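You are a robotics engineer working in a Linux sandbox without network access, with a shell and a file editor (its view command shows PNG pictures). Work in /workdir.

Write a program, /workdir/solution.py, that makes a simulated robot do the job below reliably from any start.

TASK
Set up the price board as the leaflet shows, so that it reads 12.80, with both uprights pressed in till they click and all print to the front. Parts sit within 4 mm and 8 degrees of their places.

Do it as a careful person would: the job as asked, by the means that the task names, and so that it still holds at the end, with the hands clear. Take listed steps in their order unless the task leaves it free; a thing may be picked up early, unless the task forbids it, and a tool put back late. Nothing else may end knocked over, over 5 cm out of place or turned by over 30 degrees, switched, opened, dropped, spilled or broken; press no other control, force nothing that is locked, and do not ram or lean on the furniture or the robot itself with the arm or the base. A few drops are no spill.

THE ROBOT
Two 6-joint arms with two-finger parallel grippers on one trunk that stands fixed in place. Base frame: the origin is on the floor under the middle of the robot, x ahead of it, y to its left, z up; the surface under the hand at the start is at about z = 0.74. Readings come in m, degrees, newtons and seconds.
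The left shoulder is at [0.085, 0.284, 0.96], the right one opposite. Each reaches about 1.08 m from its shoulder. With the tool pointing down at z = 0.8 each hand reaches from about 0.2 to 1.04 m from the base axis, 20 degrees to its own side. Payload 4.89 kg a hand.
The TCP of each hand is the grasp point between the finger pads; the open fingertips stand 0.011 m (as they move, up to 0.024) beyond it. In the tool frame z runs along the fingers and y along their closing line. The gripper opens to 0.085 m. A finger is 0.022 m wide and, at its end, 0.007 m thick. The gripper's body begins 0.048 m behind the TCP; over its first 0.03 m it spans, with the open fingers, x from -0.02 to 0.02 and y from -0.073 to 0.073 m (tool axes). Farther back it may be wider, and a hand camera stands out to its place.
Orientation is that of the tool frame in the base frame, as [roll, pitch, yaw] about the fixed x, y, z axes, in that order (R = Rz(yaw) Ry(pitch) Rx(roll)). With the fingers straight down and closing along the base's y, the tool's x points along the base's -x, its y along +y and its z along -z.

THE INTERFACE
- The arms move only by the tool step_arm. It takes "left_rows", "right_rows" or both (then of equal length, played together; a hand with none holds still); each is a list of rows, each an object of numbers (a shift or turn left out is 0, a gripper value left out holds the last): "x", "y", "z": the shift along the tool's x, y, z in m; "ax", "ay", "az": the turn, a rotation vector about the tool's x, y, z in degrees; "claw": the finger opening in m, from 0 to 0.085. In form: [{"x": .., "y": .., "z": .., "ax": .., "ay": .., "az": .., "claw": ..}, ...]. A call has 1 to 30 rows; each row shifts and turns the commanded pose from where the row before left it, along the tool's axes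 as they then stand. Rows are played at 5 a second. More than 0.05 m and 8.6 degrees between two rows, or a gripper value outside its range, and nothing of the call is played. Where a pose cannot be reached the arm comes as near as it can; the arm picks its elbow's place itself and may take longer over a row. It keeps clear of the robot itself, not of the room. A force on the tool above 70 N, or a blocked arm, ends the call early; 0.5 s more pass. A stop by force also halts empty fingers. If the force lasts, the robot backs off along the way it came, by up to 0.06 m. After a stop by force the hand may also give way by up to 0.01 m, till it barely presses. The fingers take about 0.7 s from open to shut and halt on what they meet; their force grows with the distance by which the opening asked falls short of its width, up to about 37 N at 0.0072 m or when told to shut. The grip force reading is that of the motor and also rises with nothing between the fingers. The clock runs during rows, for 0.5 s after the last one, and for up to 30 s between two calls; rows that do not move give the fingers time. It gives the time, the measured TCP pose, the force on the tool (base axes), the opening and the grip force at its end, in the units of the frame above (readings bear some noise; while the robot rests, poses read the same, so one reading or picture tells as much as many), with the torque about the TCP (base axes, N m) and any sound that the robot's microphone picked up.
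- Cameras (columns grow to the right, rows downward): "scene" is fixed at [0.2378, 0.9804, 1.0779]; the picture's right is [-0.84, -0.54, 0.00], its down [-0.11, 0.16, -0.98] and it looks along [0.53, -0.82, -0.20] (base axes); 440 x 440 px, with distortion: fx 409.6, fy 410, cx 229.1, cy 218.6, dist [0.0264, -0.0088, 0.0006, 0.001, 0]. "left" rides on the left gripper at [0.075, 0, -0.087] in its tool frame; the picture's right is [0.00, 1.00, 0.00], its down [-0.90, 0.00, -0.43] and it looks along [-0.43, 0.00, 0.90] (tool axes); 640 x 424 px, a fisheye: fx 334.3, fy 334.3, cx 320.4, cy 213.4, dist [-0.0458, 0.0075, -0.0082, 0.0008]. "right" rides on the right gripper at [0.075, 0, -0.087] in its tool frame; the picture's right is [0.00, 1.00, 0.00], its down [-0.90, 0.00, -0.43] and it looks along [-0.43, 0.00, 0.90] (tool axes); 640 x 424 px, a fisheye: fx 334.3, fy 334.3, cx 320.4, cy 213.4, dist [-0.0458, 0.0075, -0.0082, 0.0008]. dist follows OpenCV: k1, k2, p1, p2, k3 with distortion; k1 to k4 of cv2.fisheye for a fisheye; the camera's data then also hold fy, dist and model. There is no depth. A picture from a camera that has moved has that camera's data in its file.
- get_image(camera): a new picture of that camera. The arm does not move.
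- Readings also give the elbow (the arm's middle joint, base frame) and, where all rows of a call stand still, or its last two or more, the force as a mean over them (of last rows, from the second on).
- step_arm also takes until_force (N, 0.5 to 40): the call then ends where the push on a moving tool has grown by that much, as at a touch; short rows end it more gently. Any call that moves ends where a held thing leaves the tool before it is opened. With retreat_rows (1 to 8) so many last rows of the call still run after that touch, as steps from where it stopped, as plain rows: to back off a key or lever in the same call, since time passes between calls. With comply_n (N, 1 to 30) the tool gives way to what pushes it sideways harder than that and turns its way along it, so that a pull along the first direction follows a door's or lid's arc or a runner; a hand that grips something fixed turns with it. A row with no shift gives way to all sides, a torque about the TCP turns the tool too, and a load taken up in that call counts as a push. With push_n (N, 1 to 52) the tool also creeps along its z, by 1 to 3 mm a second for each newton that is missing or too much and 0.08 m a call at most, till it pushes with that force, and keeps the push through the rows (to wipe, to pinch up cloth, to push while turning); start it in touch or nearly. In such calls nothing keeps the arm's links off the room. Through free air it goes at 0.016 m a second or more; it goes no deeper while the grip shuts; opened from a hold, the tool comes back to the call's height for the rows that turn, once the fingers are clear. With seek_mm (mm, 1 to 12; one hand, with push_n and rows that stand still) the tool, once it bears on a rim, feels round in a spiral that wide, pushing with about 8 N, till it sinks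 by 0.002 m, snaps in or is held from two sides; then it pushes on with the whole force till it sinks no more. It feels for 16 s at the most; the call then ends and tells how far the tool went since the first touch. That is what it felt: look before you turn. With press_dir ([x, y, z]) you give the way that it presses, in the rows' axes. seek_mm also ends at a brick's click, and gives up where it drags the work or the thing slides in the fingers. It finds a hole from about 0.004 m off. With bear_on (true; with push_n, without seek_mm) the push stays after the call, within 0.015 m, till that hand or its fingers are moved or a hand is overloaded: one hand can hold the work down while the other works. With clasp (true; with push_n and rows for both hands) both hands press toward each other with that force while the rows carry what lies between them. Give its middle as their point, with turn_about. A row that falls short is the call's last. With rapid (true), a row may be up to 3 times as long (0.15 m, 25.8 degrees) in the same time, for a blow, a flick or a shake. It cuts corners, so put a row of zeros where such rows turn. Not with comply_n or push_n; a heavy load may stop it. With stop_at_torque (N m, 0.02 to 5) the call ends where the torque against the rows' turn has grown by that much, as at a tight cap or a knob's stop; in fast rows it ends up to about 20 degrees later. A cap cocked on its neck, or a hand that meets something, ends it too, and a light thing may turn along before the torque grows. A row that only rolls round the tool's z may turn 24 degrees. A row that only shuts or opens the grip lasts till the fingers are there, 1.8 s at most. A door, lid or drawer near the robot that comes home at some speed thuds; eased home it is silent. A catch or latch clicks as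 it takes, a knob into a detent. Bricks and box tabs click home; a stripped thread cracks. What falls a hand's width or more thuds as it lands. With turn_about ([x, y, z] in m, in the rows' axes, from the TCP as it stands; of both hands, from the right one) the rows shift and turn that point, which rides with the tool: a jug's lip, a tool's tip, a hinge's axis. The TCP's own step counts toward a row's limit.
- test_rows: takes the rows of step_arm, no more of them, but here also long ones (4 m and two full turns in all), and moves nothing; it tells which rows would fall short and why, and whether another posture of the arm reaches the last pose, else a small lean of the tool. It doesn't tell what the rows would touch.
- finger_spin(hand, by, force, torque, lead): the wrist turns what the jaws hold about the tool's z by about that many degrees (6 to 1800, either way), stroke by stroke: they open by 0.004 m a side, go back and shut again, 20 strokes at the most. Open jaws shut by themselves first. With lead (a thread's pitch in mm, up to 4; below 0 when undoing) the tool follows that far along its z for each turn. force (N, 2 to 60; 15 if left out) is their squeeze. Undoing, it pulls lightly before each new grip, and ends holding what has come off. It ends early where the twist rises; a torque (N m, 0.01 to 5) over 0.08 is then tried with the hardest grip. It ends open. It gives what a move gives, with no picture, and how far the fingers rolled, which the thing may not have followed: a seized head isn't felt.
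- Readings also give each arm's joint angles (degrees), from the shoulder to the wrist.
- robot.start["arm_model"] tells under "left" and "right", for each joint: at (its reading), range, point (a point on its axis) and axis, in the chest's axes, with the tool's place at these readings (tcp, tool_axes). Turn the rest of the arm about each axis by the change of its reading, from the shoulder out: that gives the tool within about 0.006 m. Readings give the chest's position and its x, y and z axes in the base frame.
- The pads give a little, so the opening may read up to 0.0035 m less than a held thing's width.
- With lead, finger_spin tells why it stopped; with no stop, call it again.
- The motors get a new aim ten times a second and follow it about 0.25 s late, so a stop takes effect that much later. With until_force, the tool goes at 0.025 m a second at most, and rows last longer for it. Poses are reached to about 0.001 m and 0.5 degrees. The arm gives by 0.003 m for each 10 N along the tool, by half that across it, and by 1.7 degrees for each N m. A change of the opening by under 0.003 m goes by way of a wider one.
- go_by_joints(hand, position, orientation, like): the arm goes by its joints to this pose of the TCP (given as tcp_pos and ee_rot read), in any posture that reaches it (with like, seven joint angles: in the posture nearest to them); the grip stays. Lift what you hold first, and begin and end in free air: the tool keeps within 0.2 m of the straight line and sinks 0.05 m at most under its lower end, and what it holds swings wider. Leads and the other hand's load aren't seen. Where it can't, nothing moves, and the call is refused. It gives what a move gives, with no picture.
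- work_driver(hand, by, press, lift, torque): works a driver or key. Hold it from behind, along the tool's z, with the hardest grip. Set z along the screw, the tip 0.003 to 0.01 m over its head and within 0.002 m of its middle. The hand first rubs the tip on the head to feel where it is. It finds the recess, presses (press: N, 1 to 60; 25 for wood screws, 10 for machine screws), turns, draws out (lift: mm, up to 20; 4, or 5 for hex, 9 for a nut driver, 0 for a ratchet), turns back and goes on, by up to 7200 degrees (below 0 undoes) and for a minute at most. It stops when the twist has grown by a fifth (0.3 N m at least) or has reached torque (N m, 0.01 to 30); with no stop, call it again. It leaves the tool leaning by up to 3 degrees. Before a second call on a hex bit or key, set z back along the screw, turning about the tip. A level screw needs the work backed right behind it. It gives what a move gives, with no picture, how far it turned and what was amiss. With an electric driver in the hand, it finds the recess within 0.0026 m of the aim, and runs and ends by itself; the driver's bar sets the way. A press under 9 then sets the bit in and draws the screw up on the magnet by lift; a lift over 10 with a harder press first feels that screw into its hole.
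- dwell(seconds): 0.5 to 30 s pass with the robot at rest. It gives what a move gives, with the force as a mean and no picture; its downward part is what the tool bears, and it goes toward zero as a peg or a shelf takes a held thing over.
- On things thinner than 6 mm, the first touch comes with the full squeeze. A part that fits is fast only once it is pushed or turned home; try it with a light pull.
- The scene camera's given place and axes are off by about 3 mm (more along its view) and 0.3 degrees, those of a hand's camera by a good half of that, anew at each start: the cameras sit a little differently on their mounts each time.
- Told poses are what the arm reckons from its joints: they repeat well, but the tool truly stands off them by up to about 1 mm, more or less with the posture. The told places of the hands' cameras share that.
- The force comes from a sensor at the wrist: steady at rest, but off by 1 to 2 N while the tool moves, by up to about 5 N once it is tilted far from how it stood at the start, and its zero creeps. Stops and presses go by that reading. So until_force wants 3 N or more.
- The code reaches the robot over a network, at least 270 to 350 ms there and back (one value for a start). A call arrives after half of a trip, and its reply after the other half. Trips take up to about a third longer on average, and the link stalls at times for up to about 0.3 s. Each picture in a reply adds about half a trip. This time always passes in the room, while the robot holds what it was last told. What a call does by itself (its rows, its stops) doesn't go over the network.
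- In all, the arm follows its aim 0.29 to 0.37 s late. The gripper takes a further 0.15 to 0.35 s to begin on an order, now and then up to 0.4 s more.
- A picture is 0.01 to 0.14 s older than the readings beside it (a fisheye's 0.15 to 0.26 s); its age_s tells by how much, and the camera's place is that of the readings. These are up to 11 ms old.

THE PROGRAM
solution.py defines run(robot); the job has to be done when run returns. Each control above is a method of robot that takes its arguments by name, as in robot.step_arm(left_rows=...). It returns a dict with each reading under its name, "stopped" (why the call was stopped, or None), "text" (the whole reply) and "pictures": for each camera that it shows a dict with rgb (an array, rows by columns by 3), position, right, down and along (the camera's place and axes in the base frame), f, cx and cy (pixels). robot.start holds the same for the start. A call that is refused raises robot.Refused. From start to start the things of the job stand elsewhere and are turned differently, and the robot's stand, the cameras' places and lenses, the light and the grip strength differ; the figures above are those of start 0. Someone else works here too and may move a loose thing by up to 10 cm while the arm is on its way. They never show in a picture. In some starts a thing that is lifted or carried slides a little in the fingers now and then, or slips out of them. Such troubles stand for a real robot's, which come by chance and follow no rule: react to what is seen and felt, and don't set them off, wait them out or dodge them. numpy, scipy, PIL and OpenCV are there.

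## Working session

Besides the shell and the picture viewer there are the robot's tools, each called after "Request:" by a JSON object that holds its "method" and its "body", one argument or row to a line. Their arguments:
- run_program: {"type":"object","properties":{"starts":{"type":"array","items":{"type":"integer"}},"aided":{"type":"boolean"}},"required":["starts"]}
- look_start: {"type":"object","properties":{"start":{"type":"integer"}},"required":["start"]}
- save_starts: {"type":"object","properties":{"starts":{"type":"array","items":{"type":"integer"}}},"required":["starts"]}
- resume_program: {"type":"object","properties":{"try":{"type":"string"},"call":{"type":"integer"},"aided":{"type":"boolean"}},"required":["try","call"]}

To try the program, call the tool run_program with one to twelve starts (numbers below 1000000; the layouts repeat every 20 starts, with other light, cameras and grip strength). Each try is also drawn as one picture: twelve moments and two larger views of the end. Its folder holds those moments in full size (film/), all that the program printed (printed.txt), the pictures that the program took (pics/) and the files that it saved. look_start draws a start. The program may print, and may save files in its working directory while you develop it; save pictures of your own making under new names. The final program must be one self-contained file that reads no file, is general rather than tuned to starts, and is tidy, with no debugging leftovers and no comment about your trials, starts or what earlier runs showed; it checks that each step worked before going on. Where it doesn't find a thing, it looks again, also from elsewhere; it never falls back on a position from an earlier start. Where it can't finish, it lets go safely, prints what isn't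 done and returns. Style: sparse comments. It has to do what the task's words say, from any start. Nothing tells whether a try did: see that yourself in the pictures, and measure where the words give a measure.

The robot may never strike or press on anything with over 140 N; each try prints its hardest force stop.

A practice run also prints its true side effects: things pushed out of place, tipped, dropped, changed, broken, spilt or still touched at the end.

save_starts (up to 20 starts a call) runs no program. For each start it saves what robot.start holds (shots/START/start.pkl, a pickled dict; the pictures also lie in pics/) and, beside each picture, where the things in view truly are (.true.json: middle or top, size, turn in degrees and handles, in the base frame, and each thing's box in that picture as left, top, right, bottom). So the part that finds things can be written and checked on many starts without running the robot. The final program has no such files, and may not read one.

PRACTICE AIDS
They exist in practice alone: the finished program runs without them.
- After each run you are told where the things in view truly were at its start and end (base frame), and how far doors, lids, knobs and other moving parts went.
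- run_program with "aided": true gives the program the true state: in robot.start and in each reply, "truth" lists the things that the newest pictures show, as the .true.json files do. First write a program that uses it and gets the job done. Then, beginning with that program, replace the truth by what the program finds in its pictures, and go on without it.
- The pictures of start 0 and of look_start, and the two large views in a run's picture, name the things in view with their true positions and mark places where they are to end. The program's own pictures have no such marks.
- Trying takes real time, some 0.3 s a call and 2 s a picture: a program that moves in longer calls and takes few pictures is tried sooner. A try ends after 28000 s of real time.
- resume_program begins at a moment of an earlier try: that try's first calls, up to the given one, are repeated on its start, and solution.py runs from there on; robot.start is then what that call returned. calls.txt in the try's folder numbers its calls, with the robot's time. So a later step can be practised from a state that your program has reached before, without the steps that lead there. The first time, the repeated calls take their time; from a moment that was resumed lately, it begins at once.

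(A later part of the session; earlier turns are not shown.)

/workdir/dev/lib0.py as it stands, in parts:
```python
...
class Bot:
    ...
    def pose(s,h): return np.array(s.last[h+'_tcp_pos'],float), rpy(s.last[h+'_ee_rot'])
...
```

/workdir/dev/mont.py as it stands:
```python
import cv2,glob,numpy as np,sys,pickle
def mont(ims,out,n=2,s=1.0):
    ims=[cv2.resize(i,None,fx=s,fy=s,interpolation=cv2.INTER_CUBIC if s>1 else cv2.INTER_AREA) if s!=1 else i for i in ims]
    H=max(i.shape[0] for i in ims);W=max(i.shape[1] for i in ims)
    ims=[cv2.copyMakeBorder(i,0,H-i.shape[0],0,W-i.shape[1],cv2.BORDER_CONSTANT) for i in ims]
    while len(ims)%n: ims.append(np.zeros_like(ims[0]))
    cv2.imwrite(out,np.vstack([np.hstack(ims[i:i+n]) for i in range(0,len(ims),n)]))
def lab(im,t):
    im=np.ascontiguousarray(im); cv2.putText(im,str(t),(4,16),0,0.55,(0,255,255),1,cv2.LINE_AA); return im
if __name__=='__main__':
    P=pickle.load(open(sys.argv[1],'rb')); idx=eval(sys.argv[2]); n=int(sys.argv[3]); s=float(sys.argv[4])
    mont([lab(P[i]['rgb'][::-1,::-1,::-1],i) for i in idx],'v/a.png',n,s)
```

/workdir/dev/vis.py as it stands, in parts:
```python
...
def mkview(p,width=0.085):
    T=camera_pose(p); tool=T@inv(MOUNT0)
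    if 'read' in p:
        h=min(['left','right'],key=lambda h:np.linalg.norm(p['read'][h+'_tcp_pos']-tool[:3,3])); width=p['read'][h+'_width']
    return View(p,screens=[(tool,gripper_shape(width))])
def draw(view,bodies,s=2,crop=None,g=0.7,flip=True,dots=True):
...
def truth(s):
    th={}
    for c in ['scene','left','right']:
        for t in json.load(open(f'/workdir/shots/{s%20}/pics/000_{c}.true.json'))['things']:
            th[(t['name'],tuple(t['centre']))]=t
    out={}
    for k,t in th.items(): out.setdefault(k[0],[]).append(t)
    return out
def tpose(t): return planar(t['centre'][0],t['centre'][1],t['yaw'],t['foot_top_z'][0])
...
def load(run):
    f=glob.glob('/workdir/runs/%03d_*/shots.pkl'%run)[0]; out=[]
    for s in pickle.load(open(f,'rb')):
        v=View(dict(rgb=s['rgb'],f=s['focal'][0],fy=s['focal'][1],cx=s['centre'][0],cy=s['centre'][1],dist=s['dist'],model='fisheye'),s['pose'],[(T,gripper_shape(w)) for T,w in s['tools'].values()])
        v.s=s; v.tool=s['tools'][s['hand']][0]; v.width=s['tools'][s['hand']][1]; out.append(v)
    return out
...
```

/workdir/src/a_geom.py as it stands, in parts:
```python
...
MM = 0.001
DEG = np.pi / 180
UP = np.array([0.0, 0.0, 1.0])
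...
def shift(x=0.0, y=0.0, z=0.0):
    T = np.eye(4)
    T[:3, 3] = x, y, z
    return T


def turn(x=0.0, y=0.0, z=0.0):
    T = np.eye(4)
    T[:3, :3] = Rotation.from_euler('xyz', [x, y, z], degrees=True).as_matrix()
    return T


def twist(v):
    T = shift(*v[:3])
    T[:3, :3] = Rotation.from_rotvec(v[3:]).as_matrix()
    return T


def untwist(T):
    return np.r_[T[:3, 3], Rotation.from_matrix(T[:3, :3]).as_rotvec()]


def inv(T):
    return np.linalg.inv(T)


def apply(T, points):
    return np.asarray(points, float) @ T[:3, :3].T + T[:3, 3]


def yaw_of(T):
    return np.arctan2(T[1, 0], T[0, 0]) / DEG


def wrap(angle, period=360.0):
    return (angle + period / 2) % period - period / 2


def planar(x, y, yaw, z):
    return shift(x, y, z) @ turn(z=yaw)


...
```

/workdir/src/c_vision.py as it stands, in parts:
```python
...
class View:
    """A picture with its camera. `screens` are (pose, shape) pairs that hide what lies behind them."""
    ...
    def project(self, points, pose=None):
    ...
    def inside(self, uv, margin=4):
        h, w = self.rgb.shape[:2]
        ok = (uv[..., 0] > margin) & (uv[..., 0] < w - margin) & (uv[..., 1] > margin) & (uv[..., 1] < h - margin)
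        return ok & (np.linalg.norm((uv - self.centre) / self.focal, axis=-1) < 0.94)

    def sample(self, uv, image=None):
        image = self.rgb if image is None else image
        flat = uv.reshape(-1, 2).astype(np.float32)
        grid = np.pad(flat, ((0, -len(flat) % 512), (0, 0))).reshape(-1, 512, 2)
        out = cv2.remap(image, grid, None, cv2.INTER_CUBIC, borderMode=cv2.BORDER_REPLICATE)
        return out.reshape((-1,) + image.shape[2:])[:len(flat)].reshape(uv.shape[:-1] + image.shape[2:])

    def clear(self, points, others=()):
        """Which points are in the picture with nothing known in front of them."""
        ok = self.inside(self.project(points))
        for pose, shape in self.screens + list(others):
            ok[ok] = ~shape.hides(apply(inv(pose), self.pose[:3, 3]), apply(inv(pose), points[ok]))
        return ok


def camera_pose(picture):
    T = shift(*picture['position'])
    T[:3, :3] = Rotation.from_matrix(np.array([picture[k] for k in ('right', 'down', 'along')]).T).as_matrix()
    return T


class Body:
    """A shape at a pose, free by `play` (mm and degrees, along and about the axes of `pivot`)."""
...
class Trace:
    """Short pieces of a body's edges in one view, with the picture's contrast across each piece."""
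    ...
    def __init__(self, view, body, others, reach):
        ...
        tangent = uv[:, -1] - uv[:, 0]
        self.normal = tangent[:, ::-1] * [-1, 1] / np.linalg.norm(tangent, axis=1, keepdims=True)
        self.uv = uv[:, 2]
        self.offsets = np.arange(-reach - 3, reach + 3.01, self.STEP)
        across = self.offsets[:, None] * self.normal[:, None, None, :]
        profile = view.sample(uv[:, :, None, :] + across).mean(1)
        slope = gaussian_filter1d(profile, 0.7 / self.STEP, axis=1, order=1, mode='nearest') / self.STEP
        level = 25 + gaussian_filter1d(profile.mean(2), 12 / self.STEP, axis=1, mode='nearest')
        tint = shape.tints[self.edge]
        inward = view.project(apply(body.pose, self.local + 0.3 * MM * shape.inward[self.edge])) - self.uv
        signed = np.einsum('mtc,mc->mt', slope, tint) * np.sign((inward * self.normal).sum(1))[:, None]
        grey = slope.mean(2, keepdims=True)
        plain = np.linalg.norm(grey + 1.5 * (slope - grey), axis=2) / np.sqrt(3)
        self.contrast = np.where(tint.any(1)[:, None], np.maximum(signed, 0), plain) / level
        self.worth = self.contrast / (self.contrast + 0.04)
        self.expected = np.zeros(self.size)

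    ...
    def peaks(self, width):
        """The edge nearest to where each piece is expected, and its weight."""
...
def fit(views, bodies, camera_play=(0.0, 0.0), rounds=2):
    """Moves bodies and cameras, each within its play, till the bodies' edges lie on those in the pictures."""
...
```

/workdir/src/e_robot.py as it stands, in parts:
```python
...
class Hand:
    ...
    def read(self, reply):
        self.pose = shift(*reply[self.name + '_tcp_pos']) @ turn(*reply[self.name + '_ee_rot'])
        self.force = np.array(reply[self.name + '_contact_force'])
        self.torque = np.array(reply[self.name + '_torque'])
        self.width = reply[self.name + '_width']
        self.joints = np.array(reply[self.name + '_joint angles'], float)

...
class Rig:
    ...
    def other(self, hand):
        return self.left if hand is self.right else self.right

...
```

View /workdir/v/a.png

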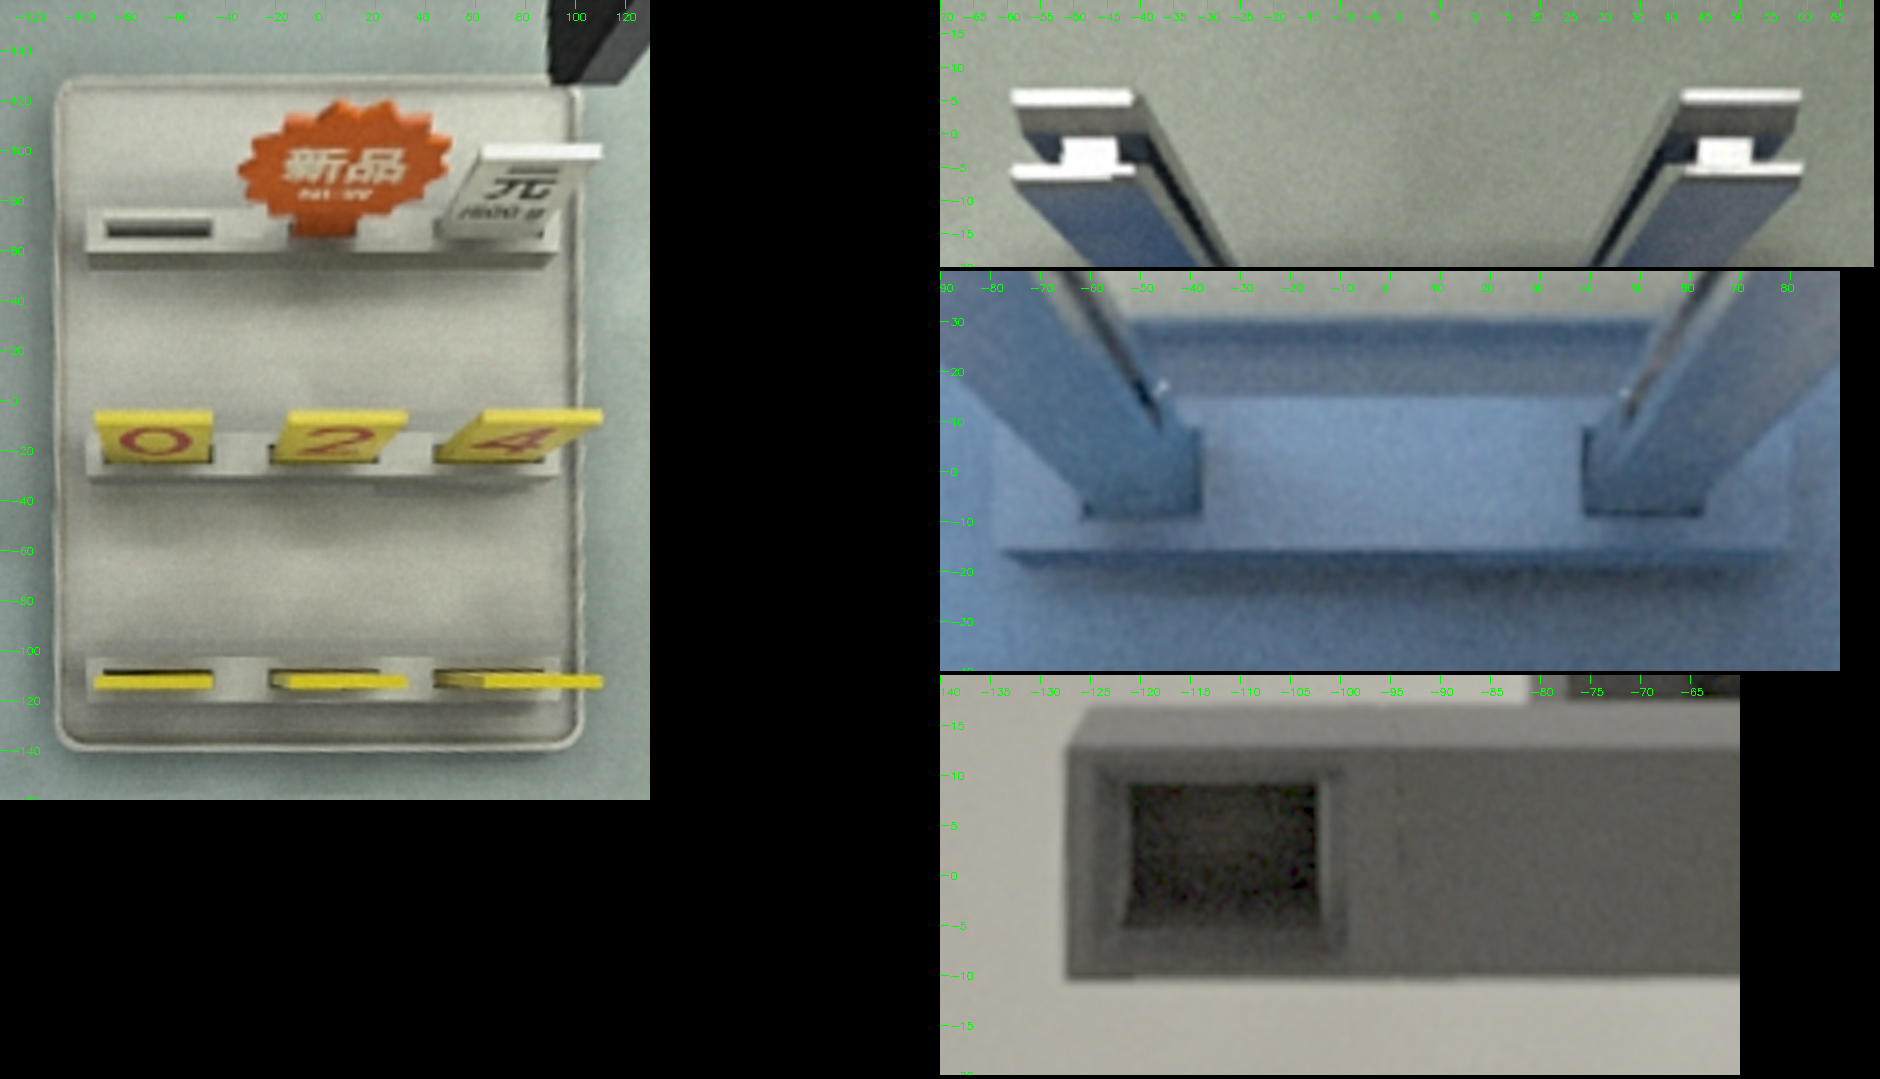

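```bash
cd /workdir; cat > src/b_shapes.py <<'E'

# ---------------------------------------------------------------- shapes (mm; x to the right, y to the back, z up)

REDDER, YELLOWER, BLUER, ORANGER = (0.9, -0.6, -0.3), (0.45, 0.35, -0.8), (-0.8, 0.0, 0.8), (0.8, -0.2, -0.6)
DARKER, LIGHTER, ANY = (-0.33,) * 3, (0.33,) * 3, (0, 0, 0)


class Shape:
    """Boxes that hide things, and edges to fit. An edge's tint is how its inner side differs from the outer;
    on an edge between two faces it holds only where one of them is turned away."""

    def __init__(self):
        self.boxes = np.zeros((0, 2, 3))
        self.edges = np.zeros((0, 2, 3))
        self.faces = np.zeros((0, 2, 3))
        self.inward = np.zeros((0, 3))
        self.tints = np.zeros((0, 3))

    def edge(self, a, b, inward=(0, 0, 0), tint=ANY, faces=((0, 0, 0),) * 2):
        self.edges = np.r_[self.edges, [np.array([a, b]) * MM]]
        self.faces = np.r_[self.faces, [faces]]
        self.inward = np.r_[self.inward, [inward]]
        self.tints = np.r_[self.tints, [tint]]
        return self

    def rect(self, xs, ys, z, tint=ANY):
        for x, side in zip(sorted(xs), (1, -1)):
            self.edge((x, ys[0], z), (x, ys[1], z), (side, 0, 0), tint)
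        for y, side in zip(sorted(ys), (1, -1)):
            self.edge((xs[0], y, z), (xs[1], y, z), (0, side, 0), tint)
        return self

    def solid(self, xs, ys, zs):
        self.boxes = np.r_[self.boxes, [np.sort(np.array([xs, ys, zs]), axis=1).T * MM]]
        return self

    def box(self, xs, ys, zs, tint=ANY, foot=True, top=True):
        ends = np.sort(np.array([xs, ys, zs], float), axis=1)
        for axis, i, j in itertools.product(range(3), (0, 1), (0, 1)):
            u, v = (axis + 1) % 3, (axis + 2) % 3
            points = np.zeros((2, 3))
            points[:, axis], points[:, u], points[:, v] = ends[axis], ends[u, i], ends[v, j]
            faces = np.eye(3)[[u, v]] * [[2 * i - 1], [2 * j - 1]]
            if (foot or faces[:, 2].min() >= 0) and (top or faces[:, 2].max() <= 0):
                self.edge(*points, -faces.sum(0), tint, faces)
        return self.solid(xs, ys, zs)

    def add(self, other, offset):
        self.boxes = np.r_[self.boxes, other.boxes + np.multiply(offset, MM)]
        self.edges = np.r_[self.edges, other.edges + np.multiply(offset, MM)]
        for name in ('faces', 'inward', 'tints'):
            setattr(self, name, np.r_[getattr(self, name), getattr(other, name)])
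        return self

    def hides(self, eye, points):
        if not len(self.boxes) or not len(points):
            return np.zeros(len(points), bool)
        way = points - eye
        way[np.abs(way) < 1e-9] = 1e-9
        t = (self.boxes + np.array([[0.02], [-0.02]]) * MM - eye) / way[:, None, None, :]
        enter, leave = t.min(2).max(2), t.max(2).min(2)
        return ((enter < leave) & (enter < 1) & (leave > 0)).any(1)


def span(middle, size):
    return middle - size / 2, middle + size / 2


def tip_depth(width):
    """How far the fingertips stand beyond the TCP."""
    return np.sqrt(0.057 ** 2 - (width / 2 - 0.006) ** 2) - 0.0327


def gripper_shape(width):
    half, tip = width / MM / 2, tip_depth(width) / MM
    s = Shape().solid((-39, 39), (-44, 44), (-250, -72)).solid((-22, 22), (-74, 74), (-80, -47))
    s.solid((58, 95), (-20, 20), (-125, -92))
    for side in (-1, 1):
        s.solid((-11.5, 11.5), (side * half, side * (half + 9)), (tip - 22, tip + 0.5))
        s.solid((-11.5, 11.5), (side * half, side * (half + 15)), (tip - 45, tip - 12))
        s.solid((-20, 20), (side * (half * 0.6 + 1), side * (half + 36)), (-50, tip - 36))
    return s


PLATE_TOP, STRIP_Y, STRIP_TOP = 14, -40, 34
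SLOTS = (-98.2, -52.1, 4.1, 50.2, 98.2)
SOCKET_X, SOCKET_Y, SOCKET_TOP = 112.4, 35.4, 42
RACK_PLACES = [(x, y) for y in (-110.3, -20.3, 69.7) for x in (-66, 0, 66)]


def base_shape():
    s = Shape().solid(span(0, 266), span(0, 126), (0, PLATE_TOP - 0.5)).rect(span(0, 270), span(0, 129.8), 11.5, DARKER)
    s.box(span(0, 250.5), span(STRIP_Y, 18.2), (PLATE_TOP, STRIP_TOP), REDDER)
    s.box(span(-24, 9.1), span(STRIP_Y, 4.1), (STRIP_TOP, 48), YELLOWER, foot=False)
    for x in SLOTS:
        s.rect(span(x, 43.6), span(STRIP_Y, 7), STRIP_TOP, DARKER)
    for x in (-SOCKET_X, SOCKET_X):
        s.box(span(x, 36), span(SOCKET_Y, 30), (PLATE_TOP, SOCKET_TOP), foot=False)
        s.rect(span(x, 24.6), span(SOCKET_Y, 18.3), SOCKET_TOP, DARKER)
    return s


def plate_shape(width, height, tint):
    return Shape().box(span(0, width), span(0, 4), (0, height), tint)


def upright_shape():
    s = Shape().box(span(0, 20), span(0, 14), (0, 190), top=False)
    for y in (-6.5, 6.5):
        s.edge((-8.7, y, 200), (8.7, y, 200)).solid(span(0, 17.4), (y, 0.72 * y), (190, 200))
    return s


def rail_shape():
    return Shape().box(span(0, 256), span(0, 24), (0, 22), DARKER).rect(span(0, 28.6), span(0, 6.5), 22, DARKER)


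def star_shape():
    s = Shape().box(span(0, 24), span(0, 3), (0, 22), ORANGER, top=False)
    return s.solid(span(0, 50), span(0, 3), (30, 80))


def figure_rack_shape():
    s = Shape().rect(span(0, 220), span(0, 280), 8).solid(span(0, 216), span(0, 276), (0, 6))
    for x, y in RACK_PLACES[1::3]:
        s.box(span(x, 188), span(y, 17), (8, 24), foot=False)
    return s


def frame_rack_shape():
    s = Shape().rect(span(0, 280), span(0, 290), 8, BLUER).solid(span(0, 276), span(0, 286), (0, 7))
    s.box(span(0, 160), span(107, 32), (8, 34), foot=False)
    for x, y in itertools.product((-70, 70), (-45, 30)):
        s.solid(span(x, 22), span(y, 16), (8, 22))
    return s


BASE, FIGURE_RACK, FRAME_RACK = base_shape(), figure_rack_shape(), frame_rack_shape()
TILE, UNIT = plate_shape(40, 66, YELLOWER), plate_shape(40, 66, ANY)
NAME_PANEL, OFFER_PANEL = plate_shape(214, 74, ANY), plate_shape(214, 40, REDDER)
UPRIGHT, RAIL, STAR = upright_shape(), rail_shape(), star_shape()

E
python3 - <<'E'
import re
s=open('/workdir/src/c_vision.py').read()
s=s.replace("""        tint = shape.tints[self.edge]
""","""        to_eye = apply(inv(body.pose), view.pose[:3, 3]) - self.local
        crease = (np.einsum('mfc,mc->mf', shape.faces[self.edge], to_eye) > 0).all(1)
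        tint = shape.tints[self.edge] * ~crease[:, None]
""")
s=s.replace("""    def sample(self""","""    def rays(self, uv):
        \"\"\"Unit directions (base frame) of these pixels.\"\"\"
        angles = np.linspace(0, 1.25 if self.fisheye else 0.95, 400)
        radii = self.project(np.c_[np.sin(angles), 0 * angles, np.cos(angles)], np.eye(4))[:, 0] - self.centre[0]
        d = (uv - self.centre) / self.focal
        r = np.linalg.norm(d, axis=-1, keepdims=True) + 1e-9
        angle = np.interp(r, radii / self.focal[0], angles)
        return np.concatenate([d / r * np.sin(angle), np.cos(angle)], -1) @ self.pose[:3, :3].T

    def sample(self""")
open('/workdir/src/c_vision.py','w').write(s)
E
cat > src/d_search.py <<'E'

# ---------------------------------------------------------------- finding things by their colours

CELL = 0.004
TABLE_AREA = (0.32, 1.32), (-0.8, 0.8)


def ramp(value, zero, one):
    return np.clip((value - zero) / (one - zero), 0, 1)


def colour_maps(view, table):
    """For each colour a map from -1 (absent) to 1, measured against the table's colour; 0 behind the hands."""
    if hasattr(view, 'maps'):
        return view.maps
    h, w = view.rgb.shape[:2]
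    coarse = np.stack(np.meshgrid(np.arange(1.5, w, 4), np.arange(1.5, h, 4)), -1)
    rays = view.rays(coarse).reshape(-1, 3)
    spots = view.pose[:3, 3] + rays * np.clip((table - view.pose[2, 3]) / np.minimum(rays[:, 2:], -1e-3), 0, 2)
    free = view.clear(spots).reshape(coarse.shape[:2])
    log = np.log(cv2.GaussianBlur(view.rgb, (0, 0), 0.7) + 8)
    ground = log[2::4, 2::4][free & ((spots[:, 0] > 0.5) & (spots[:, 0] < 1.15)).reshape(free.shape)]
    if len(ground) < 100:
        ground = log[2::4, 2::4].reshape(-1, 3)
    ground = ground[np.ptp(ground, axis=1) < 0.35]
    ground = ground[ground[:, 1] >= np.percentile(ground[:, 1], 90) - 0.35]
    r, g, b = np.moveaxis(log - np.median(ground, axis=0), -1, 0)
    light = (r + g + b) / 3
    grey = ramp(np.maximum(np.abs(r - g), np.abs(r - b)), 0.42, 0.28)
    maps = dict(red=ramp(r - g, 0.5, 0.75) * ramp(g - b, 0.45, 0.3),
                orange=ramp(r - g, 0.4, 0.6) * ramp(g - b, 0.3, 0.45),
                yellow=ramp(g - b, 0.3, 0.55) * ramp(r - g, 0.55, 0.4),
                blue=ramp(b - r, 0.25, 0.45),
                dark=ramp(light, -0.4, -0.65) * grey,
                pale=ramp(light, -0.6, -0.4) * grey)
    free = cv2.erode(cv2.resize(free.astype(np.uint8), (w, h), interpolation=cv2.INTER_NEAREST), np.ones((7, 7)))
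    view.maps = {name: ((2 * m - 1) * free).astype(np.float32) for name, m in maps.items()}
    view.free = free.astype(np.float32)
    return view.maps


def colour_at(views, table, colour, points):
    """The colour map's mean over the views at these points; 0 where none of them sees."""
    total, count = np.zeros(points.shape[:-1], np.float32), np.zeros(points.shape[:-1], np.float32)
    for view in views:
        layer = colour_maps(view, table)[colour]
        uv = view.project(points)
        u, v = np.moveaxis(np.clip(np.round(uv), 0, np.array(layer.shape[::-1]) - 1).astype(int), -1, 0)
        seen = view.inside(uv)
        total += layer[v, u] * seen
        count += view.free[v, u] * seen
    return total / np.maximum(count, 1)


def search(views, table, pattern, yaws, near=None, radius=0.15, count=1):
    """The best (score, pose) pairs for a pattern: a list of (colour, weight, height, points), in mm."""
    area = TABLE_AREA if near is None else [span(c, 2 * radius + 0.4) for c in near[:2]]
    xs, ys = (np.arange(*limits, CELL) for limits in area)
    grid = np.stack(np.meshgrid(xs, ys, [table], indexing='ij'), -1)[:, :, 0]
    layers = {key: np.pad(colour_at(views, table, key[0], grid + UP * key[1] * MM), 60)
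              for key in {(colour, height) for colour, _, height, _ in pattern}}
    scores = np.zeros((len(yaws), len(xs), len(ys)), np.float32)
    for score, yaw in zip(scores, yaws):
        for colour, weight, height, points in pattern:
            cells = np.round(np.array(points) * MM @ turn(z=yaw)[:2, :2].T / CELL).astype(int) + 60
            part = sum(layers[colour, height][i:i + len(xs), j:j + len(ys)] for i, j in cells)
            score += part * (weight / len(points))
    scores /= sum(abs(part[1]) for part in pattern)
    if near is not None:
        scores[:, np.linalg.norm(grid[..., :2] - near[:2], axis=-1) > radius] = -1
    found = []
    for _ in range(count):
        k, i, j = np.unravel_index(scores.argmax(), scores.shape)
        k0, i0, j0 = max(k - 3, 0), max(i - 6, 0), max(j - 6, 0)
        peak = np.maximum(scores[k0:k + 4, i0:i + 7, j0:j + 7] - scores[k, i, j] + 0.03, 0)
        dk, di, dj = np.tensordot(np.indices(peak.shape), peak, 3) / peak.sum()
        yaw = yaws[k0] + dk * (yaws[1] - yaws[0])
        found.append((float(scores[k, i, j]), planar(xs[i0] + di * CELL, ys[j0] + dj * CELL, yaw, table)))
        scores[:, max(i - 15, 0):i + 16, max(j - 15, 0):j + 16] = -1
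    return found


def lattice(xs, ys):
    return list(itertools.product(xs, ys))


def frame_points(half_x, half_y):
    t = np.linspace(-0.95, 0.95, 9)
    return lattice(t * half_x, (-half_y, half_y)) + lattice((-half_x, half_x), t * half_y)


BASE_PATTERN = [('red', 3, 30, lattice(np.linspace(-120, 120, 15), (-45, -35))),
                ('red', -1, 30, lattice(np.linspace(-110, 110, 7), (-70, -12))),
                ('red', -0.5, 30, lattice((-138, 138), (-44, -36))),
                ('dark', 2, 12, lattice(np.linspace(-126, 126, 9), (0, 30, 57))),
                ('dark', -1, 12, frame_points(147, 77))]
FRAME_RACK_PATTERN = [('blue', 2, 8, frame_points(134, 139)), ('blue', -2, 8, frame_points(148, 153)),
                      ('blue', 1, 8, lattice(np.linspace(-100, 100, 5), (-75, -15, 70)))]
FIGURE_RACK_PATTERN = [('yellow', 1, z, [(x + dx, y) for x, y in RACK_PLACES[:6] for dx in (-16, 16)])
                       for z in (30, 45, 60, 73)]
FIGURE_RACK_PATTERN += [('yellow', -0.5, 73, [(x + dx, y + 16) for x, y in RACK_PLACES[:6] for dx in (-12, 12)]),
                        ('orange', 0.7, 45, lattice((-12, 12), (70,))), ('orange', 0.3, 90, lattice((-8, 8), (70,)))]
RAIL_PATTERN = [('dark', 3, 24, lattice(np.linspace(-122, 122, 15), (-7, 7))),
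                ('dark', -2, 24, lattice(np.linspace(-120, 120, 9), (-34, 34))),
                ('dark', -0.6, 24, lattice((-144, 144), (-4, 4)))]

E
cat > dev/t.py <<'E'
exec(open('/workdir/dev/vis.py').read())
import time
for s in range(20):
    S=pickle.load(open(f'shots/{s}/start.pkl','rb')); V=[mkview(S['pictures'][h]) for h in('left','right')]
    tr=truth(s); o=''; t0=time.time()
    for n,p,y,per in[('price board base',BASE_PATTERN,np.arange(0,360,3.),360),('figure rack',FIGURE_RACK_PATTERN,np.arange(-130,-49,2.),360),('frame rack',FRAME_RACK_PATTERN,np.arange(-130,-49,2.),360),('top rail',RAIL_PATTERN,np.arange(0,180,3.),180)]:
        f=search(V,0.74,p,y,count=2)
        if n in tr:
            d=inv(tpose(tr[n][0]))@f[0][1]; o+=' | %.2f/%.2f %4.0f %4.0f %4.0f'%(f[0][0],f[1][0],d[0,3]/MM,d[1,3]/MM,wrap(yaw_of(d),per))
        else: o+=' | %.2f/%.2f   ?    ?    ? '%(f[0][0],f[1][0])
    print('%2d'%s,o,'%.1f'%(time.time()-t0))
E
python3 dev/t.py
```

```text
 0  | 0.77/0.51    6   -3    2 | 0.69/0.18   -2   -2    2 | 0.77/0.50   -3   -1   -0 | 0.97/0.62    1   -2    1 0.9
 1  | 0.92/0.49   -3    0    1 | 0.46/0.01    0   -2    0 | 0.71/0.52   -3   -1    0 | 1.00/0.62   -2   -2    1 0.8
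 2  | 0.58/0.40    7    4    1 | 0.77/0.21    2   -5    1 | 0.72/0.50    4   -2   -1 | 0.74/0.70  551  102    3 0.9
 3  | 0.57/0.44  744  294  140 | 0.98/0.27   -2    0    1 | 0.50/0.35   ?    ?    ?  | 0.94/0.67   -0   -1    1 0.9
 4  | 0.38/0.37  451  519 -128 | 0.56/0.02    3   -3   -2 | 0.72/0.48   -1    0   -0 | 0.95/0.68    1   -2    1 0.8
 5  | 0.95/0.53    2    2   -1 | 0.72/0.21    2   -1    0 | 0.80/0.44    1   -1    0 | 0.86/0.74    4   -1   -1 0.8
 6  | 0.41/0.39 -510 -455   85 | 0.94/0.13    2   -0    0 | 0.56/0.46    3    0    1 | 0.90/0.57   -0   -8    0 0.9
 7  | 0.92/0.49    2    1    1 | 0.57/0.02   -2   -3    1 | 0.79/0.47   -1    1    0 | 0.66/0.66   -2    5    3 0.8
 8  | 0.86/0.48    1   -4    1 | 0.95/0.13   -1   -2    0 | 0.64/0.44    1    4    2 | 0.93/0.73    5    2   -0 0.8
 9  | 0.75/0.49   -1    1    0 | 0.61/0.16   -0   -2    1 | 0.67/0.40   -1    2   -1 | 0.99/0.67    4   -0    0 0.9
10  | 0.51/0.40   -4   -7   -2 | 0.79/0.30    1    0    0 | 0.68/0.49    1    3    0 | 0.93/0.70    2    1    1 0.8
11  | 0.98/0.46    1   -4   -2 | 0.29/0.01    1    0   -2 | 0.70/0.50   ?    ?    ?  | 0.99/0.91 -363   75   55 0.9
12  | 0.81/0.45    3    4   -2 | 0.54/0.01    1    0   -1 | 0.80/0.48   -0   -2    0 | 0.98/0.67    2    0   -1 0.8
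13  | 0.67/0.47    5    4   -1 | 0.57/0.05    3    1    0 | 0.77/0.48    2   -2   -0 | 0.84/0.63   -4   -2    1 0.8
14  | 0.45/0.33    4    2   -2 | 0.77/0.24   -1   -3    0 | 0.77/0.47    0    1   -1 | 1.00/0.68    3    1   -0 0.8
15  | 0.32/0.31  369  573 -124 | 0.94/0.15    3    3    1 | 0.73/0.41    5    0   -0 | 1.00/0.74    2   -1   -1 0.8
16  | 0.73/0.50   -6   -2   -2 | 0.85/0.19   -0   -4    1 | 0.77/0.50   -0    2    0 | 0.65/0.64   -8  -19   -1 0.8
17  | 0.94/0.57    5    2   -0 | 0.84/0.24    1   -0    0 | 0.57/0.32   -3   -3    1 | 0.67/0.64 -216 -298   19 0.8
18  | 0.92/0.55   -0    1    0 | 0.79/0.18    1    1    1 | 0.91/0.54   -1    0    0 | 1.00/0.68   -2   -3    0 0.8
19  | 0.79/0.53   -3    1   -1 | 0.73/0.23    1   -2    0 | 0.73/0.45   -2    1    1 | 0.82/0.59    1   -1    0 0.8
```

```bash
cd /workdir; cat > dev/m2.py <<'E'
exec(open('/workdir/dev/vis.py').read())
V=[]
for s in range(20):
    S=pickle.load(open(f'shots/{s}/start.pkl','rb'))
    for h in('left','right'):
        tool=shift(*S[h+'_tcp_pos'])@turn(*S[h+'_ee_rot']); p=S['pictures'][h]
        V.append(View(p,inv(tool)@camera_pose(p))); V[-1].w=S[h+'_width']
print(np.array([v.w for v in V]).round(4)*1000)
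def build(d):
    g=type('D',(),d); s=Shape()
    for k in(-1,1):
        s.edge((g.x1,k*g.yi,g.z0),(g.x1,k*g.yi,g.zt)); s.edge((g.x1,k*g.yo,g.z0),(g.x1,k*g.yo,g.zt))
        s.edge((g.x1,k*g.yi,g.zt),(g.x1,k*g.yo,g.zt),(0,0,-1),DARKER)
        s.edge((g.x1,k*g.yi,g.zt),(g.x0,k*g.yi,g.zt),(0,0,-1),DARKER)
        s.edge((g.x0,k*g.yi,g.zt),(g.x0,k*g.yi,g.z0),(0,k,0),DARKER)
        s.edge((g.x1,k*g.yi,g.z0),(g.x1,k*g.yo,g.z0))
    return s
D=dict(x1=11,x0=-11,yi=42.6,yo=50,z0=-26.5,zt=11)
if __name__=='__main__':
    b=Body(build(D),np.eye(4))
    mont([draw(V[i],[b],4,(150,240,235,385),g=0.5) for i in (0,1,2,3,4)]+[draw(V[i],[b],4,(415,240,500,385),g=0.5) for i in (0,1,2,3,4)],'v/a.png',5)
E
python3 dev/m2.py
```

```text
[85.1 85.1 85.3 85.3 85.2 85.2 85.3 85.3 85.3 85.3 85.3 85.3 85.1 85.1 85.3 85.3 85.2 85.2 85.3 85.3 85.2 85.2 85.1 85.1 85.3 85.3 85.1 85.1 85.3 85.3 85.3 85.3 85.1
 85.1 85.1 85.1 85.2 85.2 85.3 85.3]
```

View /workdir/v/a.png

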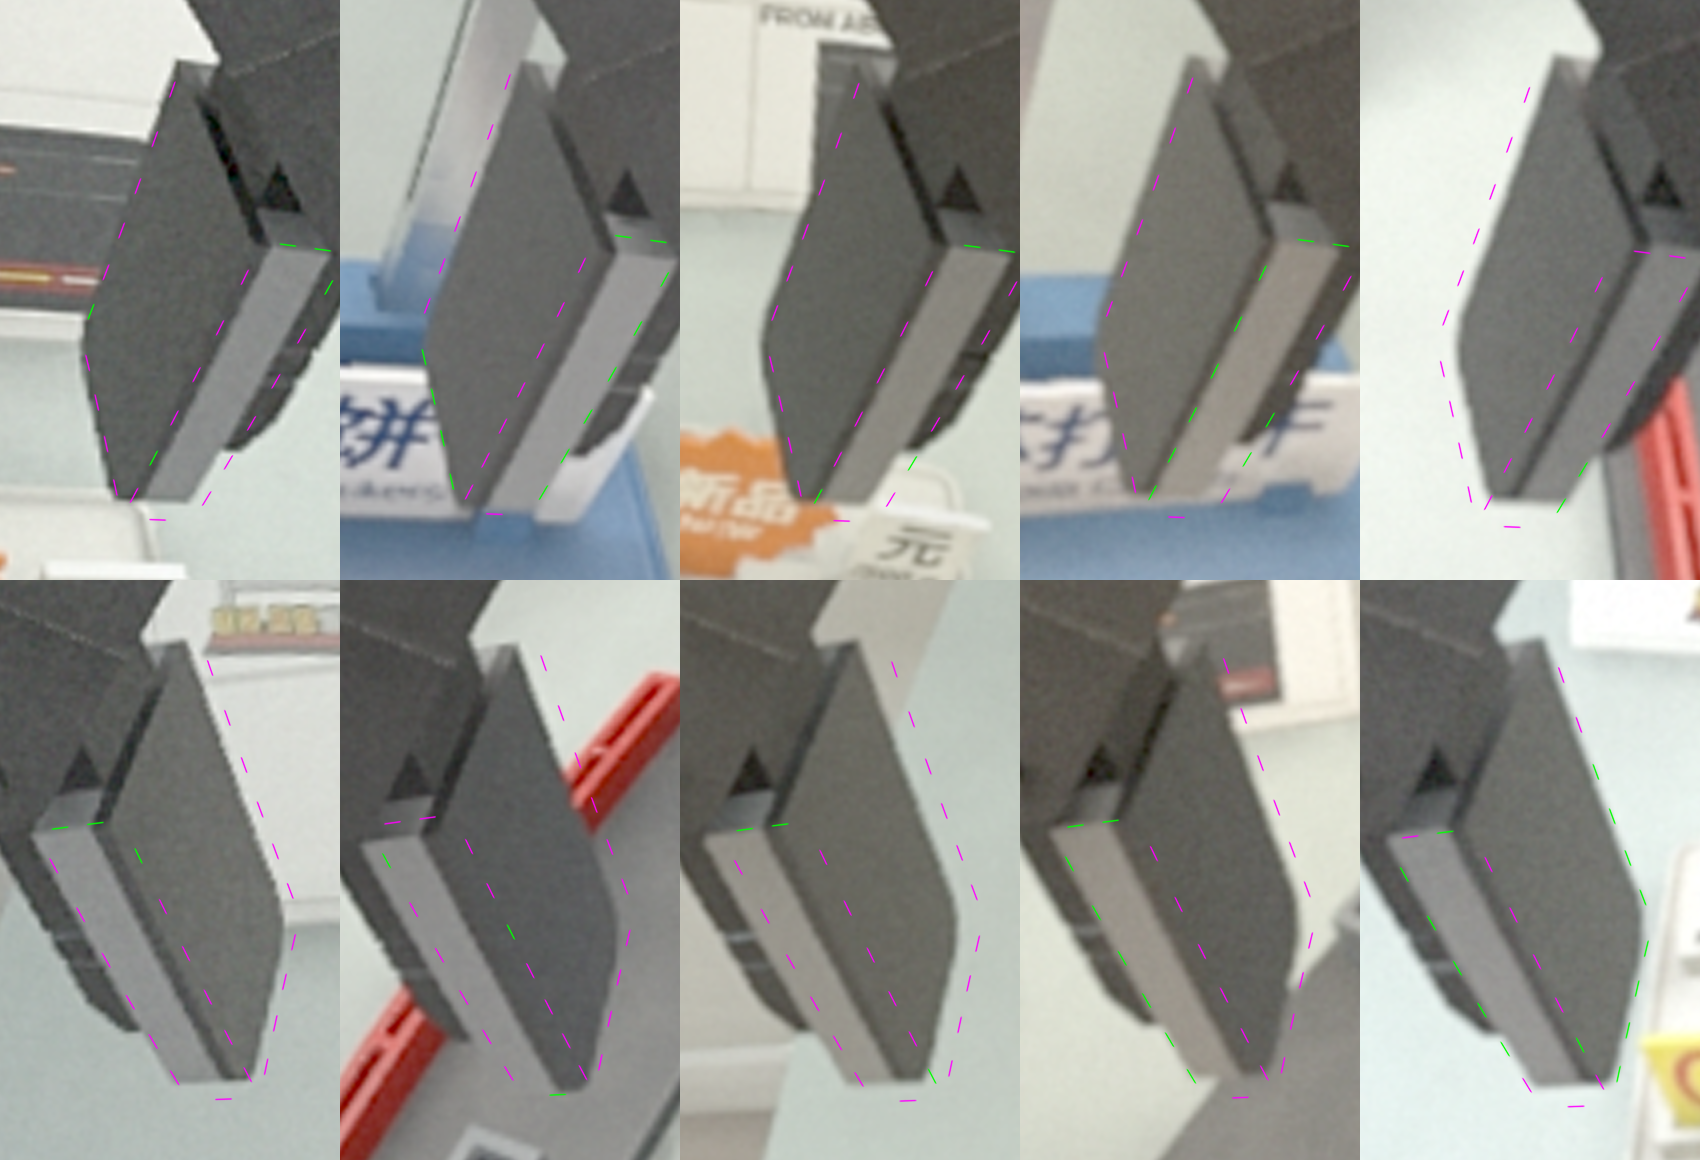

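```bash
cd /workdir; cat > dev/m2.py <<'E'
exec(open('/workdir/dev/vis.py').read())
V=[]
for s in range(20):
    S=pickle.load(open(f'shots/{s}/start.pkl','rb'))
    for h in('left','right'):
        tool=shift(*S[h+'_tcp_pos'])@turn(*S[h+'_ee_rot']); p=S['pictures'][h]
        V.append(View(p,inv(tool)@camera_pose(p))); V[-1].p0=V[-1].pose
def build(d):
    g=type('D',(),d); s=Shape()
    for k in(-1,1):
        s.edge((g.x1,k*g.yr,g.z0),(g.x1,k*g.yr,g.zt),(0,k,0),LIGHTER); s.edge((g.x1,k*g.yo,g.z0),(g.x1,k*g.yo,g.zt-12),(0,-k,0),LIGHTER)
        s.edge((g.x1,k*g.yi,g.zt),(g.x1,k*g.yo,g.zt),(0,0,-1),DARKER)
        s.edge((g.x1,k*g.yi,g.zt),(g.x0,k*g.yi,g.zt),(0,0,-1),DARKER)
        s.edge((g.x0,k*g.yi,g.zt),(g.x0,k*g.yi,g.z0),(0,k,0),DARKER)
        s.edge((g.x1,k*g.yr,g.z0),(g.x1,k*g.yo,g.z0),(0,0,1),LIGHTER)
    return s
D=dict(x1=11.5,x0=-10.5,yi=42.6,yr=43.9,yo=50,z0=-26.5,zt=10)
free=list(D); U=np.repeat([MM,DEG],3)
for lap in range(4):
    sh=build(D); obs=[]
    for v in V:
        v.pose=v.p0; b=Body(sh,np.eye(4),reach=10); fit([v],[b],(2,0.25),3); t=Trace(v,b,[],4); f,w=t.peaks(2 if lap<1 else 1); obs.append((v,t,f,w)); v.m=b.match
    n=len(free)
    def res(x):
        s=build(dict(zip(free,x[:n]))); r=[]
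        for k,(v,t,f,w) in enumerate(obs):
            P=s.edges[t.edge,0]*(1-t.along[:,None])+s.edges[t.edge,1]*t.along[:,None]
            Tc=v.pose@twist(x[n+6*k:n+6*k+6]*U)
            r.append(np.sqrt(w)*(((v.project(P,Tc)-t.uv)*t.normal).sum(1)-f))
            r.append(0.3*untwist(inv(v.p0)@Tc)/np.repeat([2*MM,.25*DEG],3))
        return np.concatenate(r+[[(x[0]+x[1])*FIX,(x[2]-42.6)*FIX]])
    FIX=0.0 if len(sys.argv)<2 else 10
    x=least_squares(res,np.r_[[D[k] for k in free],np.zeros(6*len(obs))],loss='soft_l1',f_scale=0.3,max_nfev=10).x
    D=dict(zip(free,x[:n].round(2).tolist())); r=res(x); print(D,np.median(abs(r)),min(v.m for v in V))
E=np.array([untwist(inv(v.p0)@v.pose)/U for v in V]); print(E.mean(0),E.std(0)); print(E[16:18]); print(E[:6])
E
time python3 dev/m2.py;  python3 dev/m2.py fix
```

```text
{'x1': 11.06, 'x0': -10.41, 'yi': 42.56, 'yr': 44.23, 'yo': 49.4, 'z0': -26.82, 'zt': 10.17} 0.09219960502642774 0.5490196078431373
{'x1': 33.09, 'x0': 19.4, 'yi': 27.68, 'yr': 28.94, 'yo': 32.34, 'z0': -48.0, 'zt': -24.24} 0.07445426008382873 0.7708333333333334
{'x1': 34.77, 'x0': 21.25, 'yi': 26.75, 'yr': 27.78, 'yo': 31.03, 'z0': -49.55, 'zt': -26.32} 0.07275483121552889 0.7380952380952381
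{'x1': 38.28, 'x0': 25.99, 'yi': 24.4, 'yr': 25.37, 'yo': 28.34, 'z0': -52.9, 'zt': -31.76} 0.07333179201075718 0.7333333333333333
[-0.13  0.    0.06 -0.01  0.04  0.03] [0.72 0.77 1.08 0.03 0.06 0.08]
[[-0.78 -0.54  1.62  0.02  0.14  0.18]
 [ 0.53  0.03 -1.46 -0.01  0.08  0.06]]
[[-0.73  0.27  0.01 -0.06  0.01  0.  ]
 [-0.25  1.34  0.45 -0.03  0.    0.04]
 [-1.3   0.45  0.53 -0.   -0.02 -0.05]
 [-0.71  0.11 -0.56 -0.02 -0.06 -0.08]
 [ 0.31  0.05  1.18  0.02  0.15  0.17]
 [-1.09  1.32  1.97 -0.01  0.03  0.05]]
{'x1': 11.0, 'x0': -10.48, 'yi': 42.59, 'yr': 44.26, 'yo': 49.44, 'z0': -26.77, 'zt': 10.23} 0.08552863939253248 0.5490196078431373
{'x1': 10.63, 'x0': -10.63, 'yi': 42.61, 'yr': 44.43, 'yo': 49.64, 'z0': -26.54, 'zt': 10.2} 0.07519336525398933 0.7708333333333334
{'x1': 10.6, 'x0': -10.6, 'yi': 42.6, 'yr': 44.45, 'yo': 49.66, 'z0': -26.61, 'zt': 10.08} 0.07309497086190912 0.7608695652173914
{'x1': 10.6, 'x0': -10.6, 'yi': 42.6, 'yr': 44.45, 'yo': 49.67, 'z0': -26.61, 'zt': 10.08} 0.07315578680688795 0.7608695652173914
[-0.17 -0.    0.01 -0.01  0.04  0.03] [1.03 1.11 1.61 0.04 0.06 0.08]
[[-0.86 -0.89  2.18  0.04  0.13  0.18]
 [ 0.58 -0.26 -2.14 -0.04  0.08  0.09]]
[[-0.91  0.43 -0.3  -0.06 -0.    0.01]
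 [-0.5   1.87  0.64 -0.06 -0.01  0.05]
 [-1.62  0.74  0.51  0.   -0.04 -0.03]
 [-1.1   0.05 -1.02 -0.03 -0.07 -0.07]
 [ 0.3   0.44  1.72  0.    0.15  0.17]
 [-1.54  2.    3.08 -0.04  0.02  0.07]]
real	0m30.472s
user	0m35.545s
sys	0m0.217s
```

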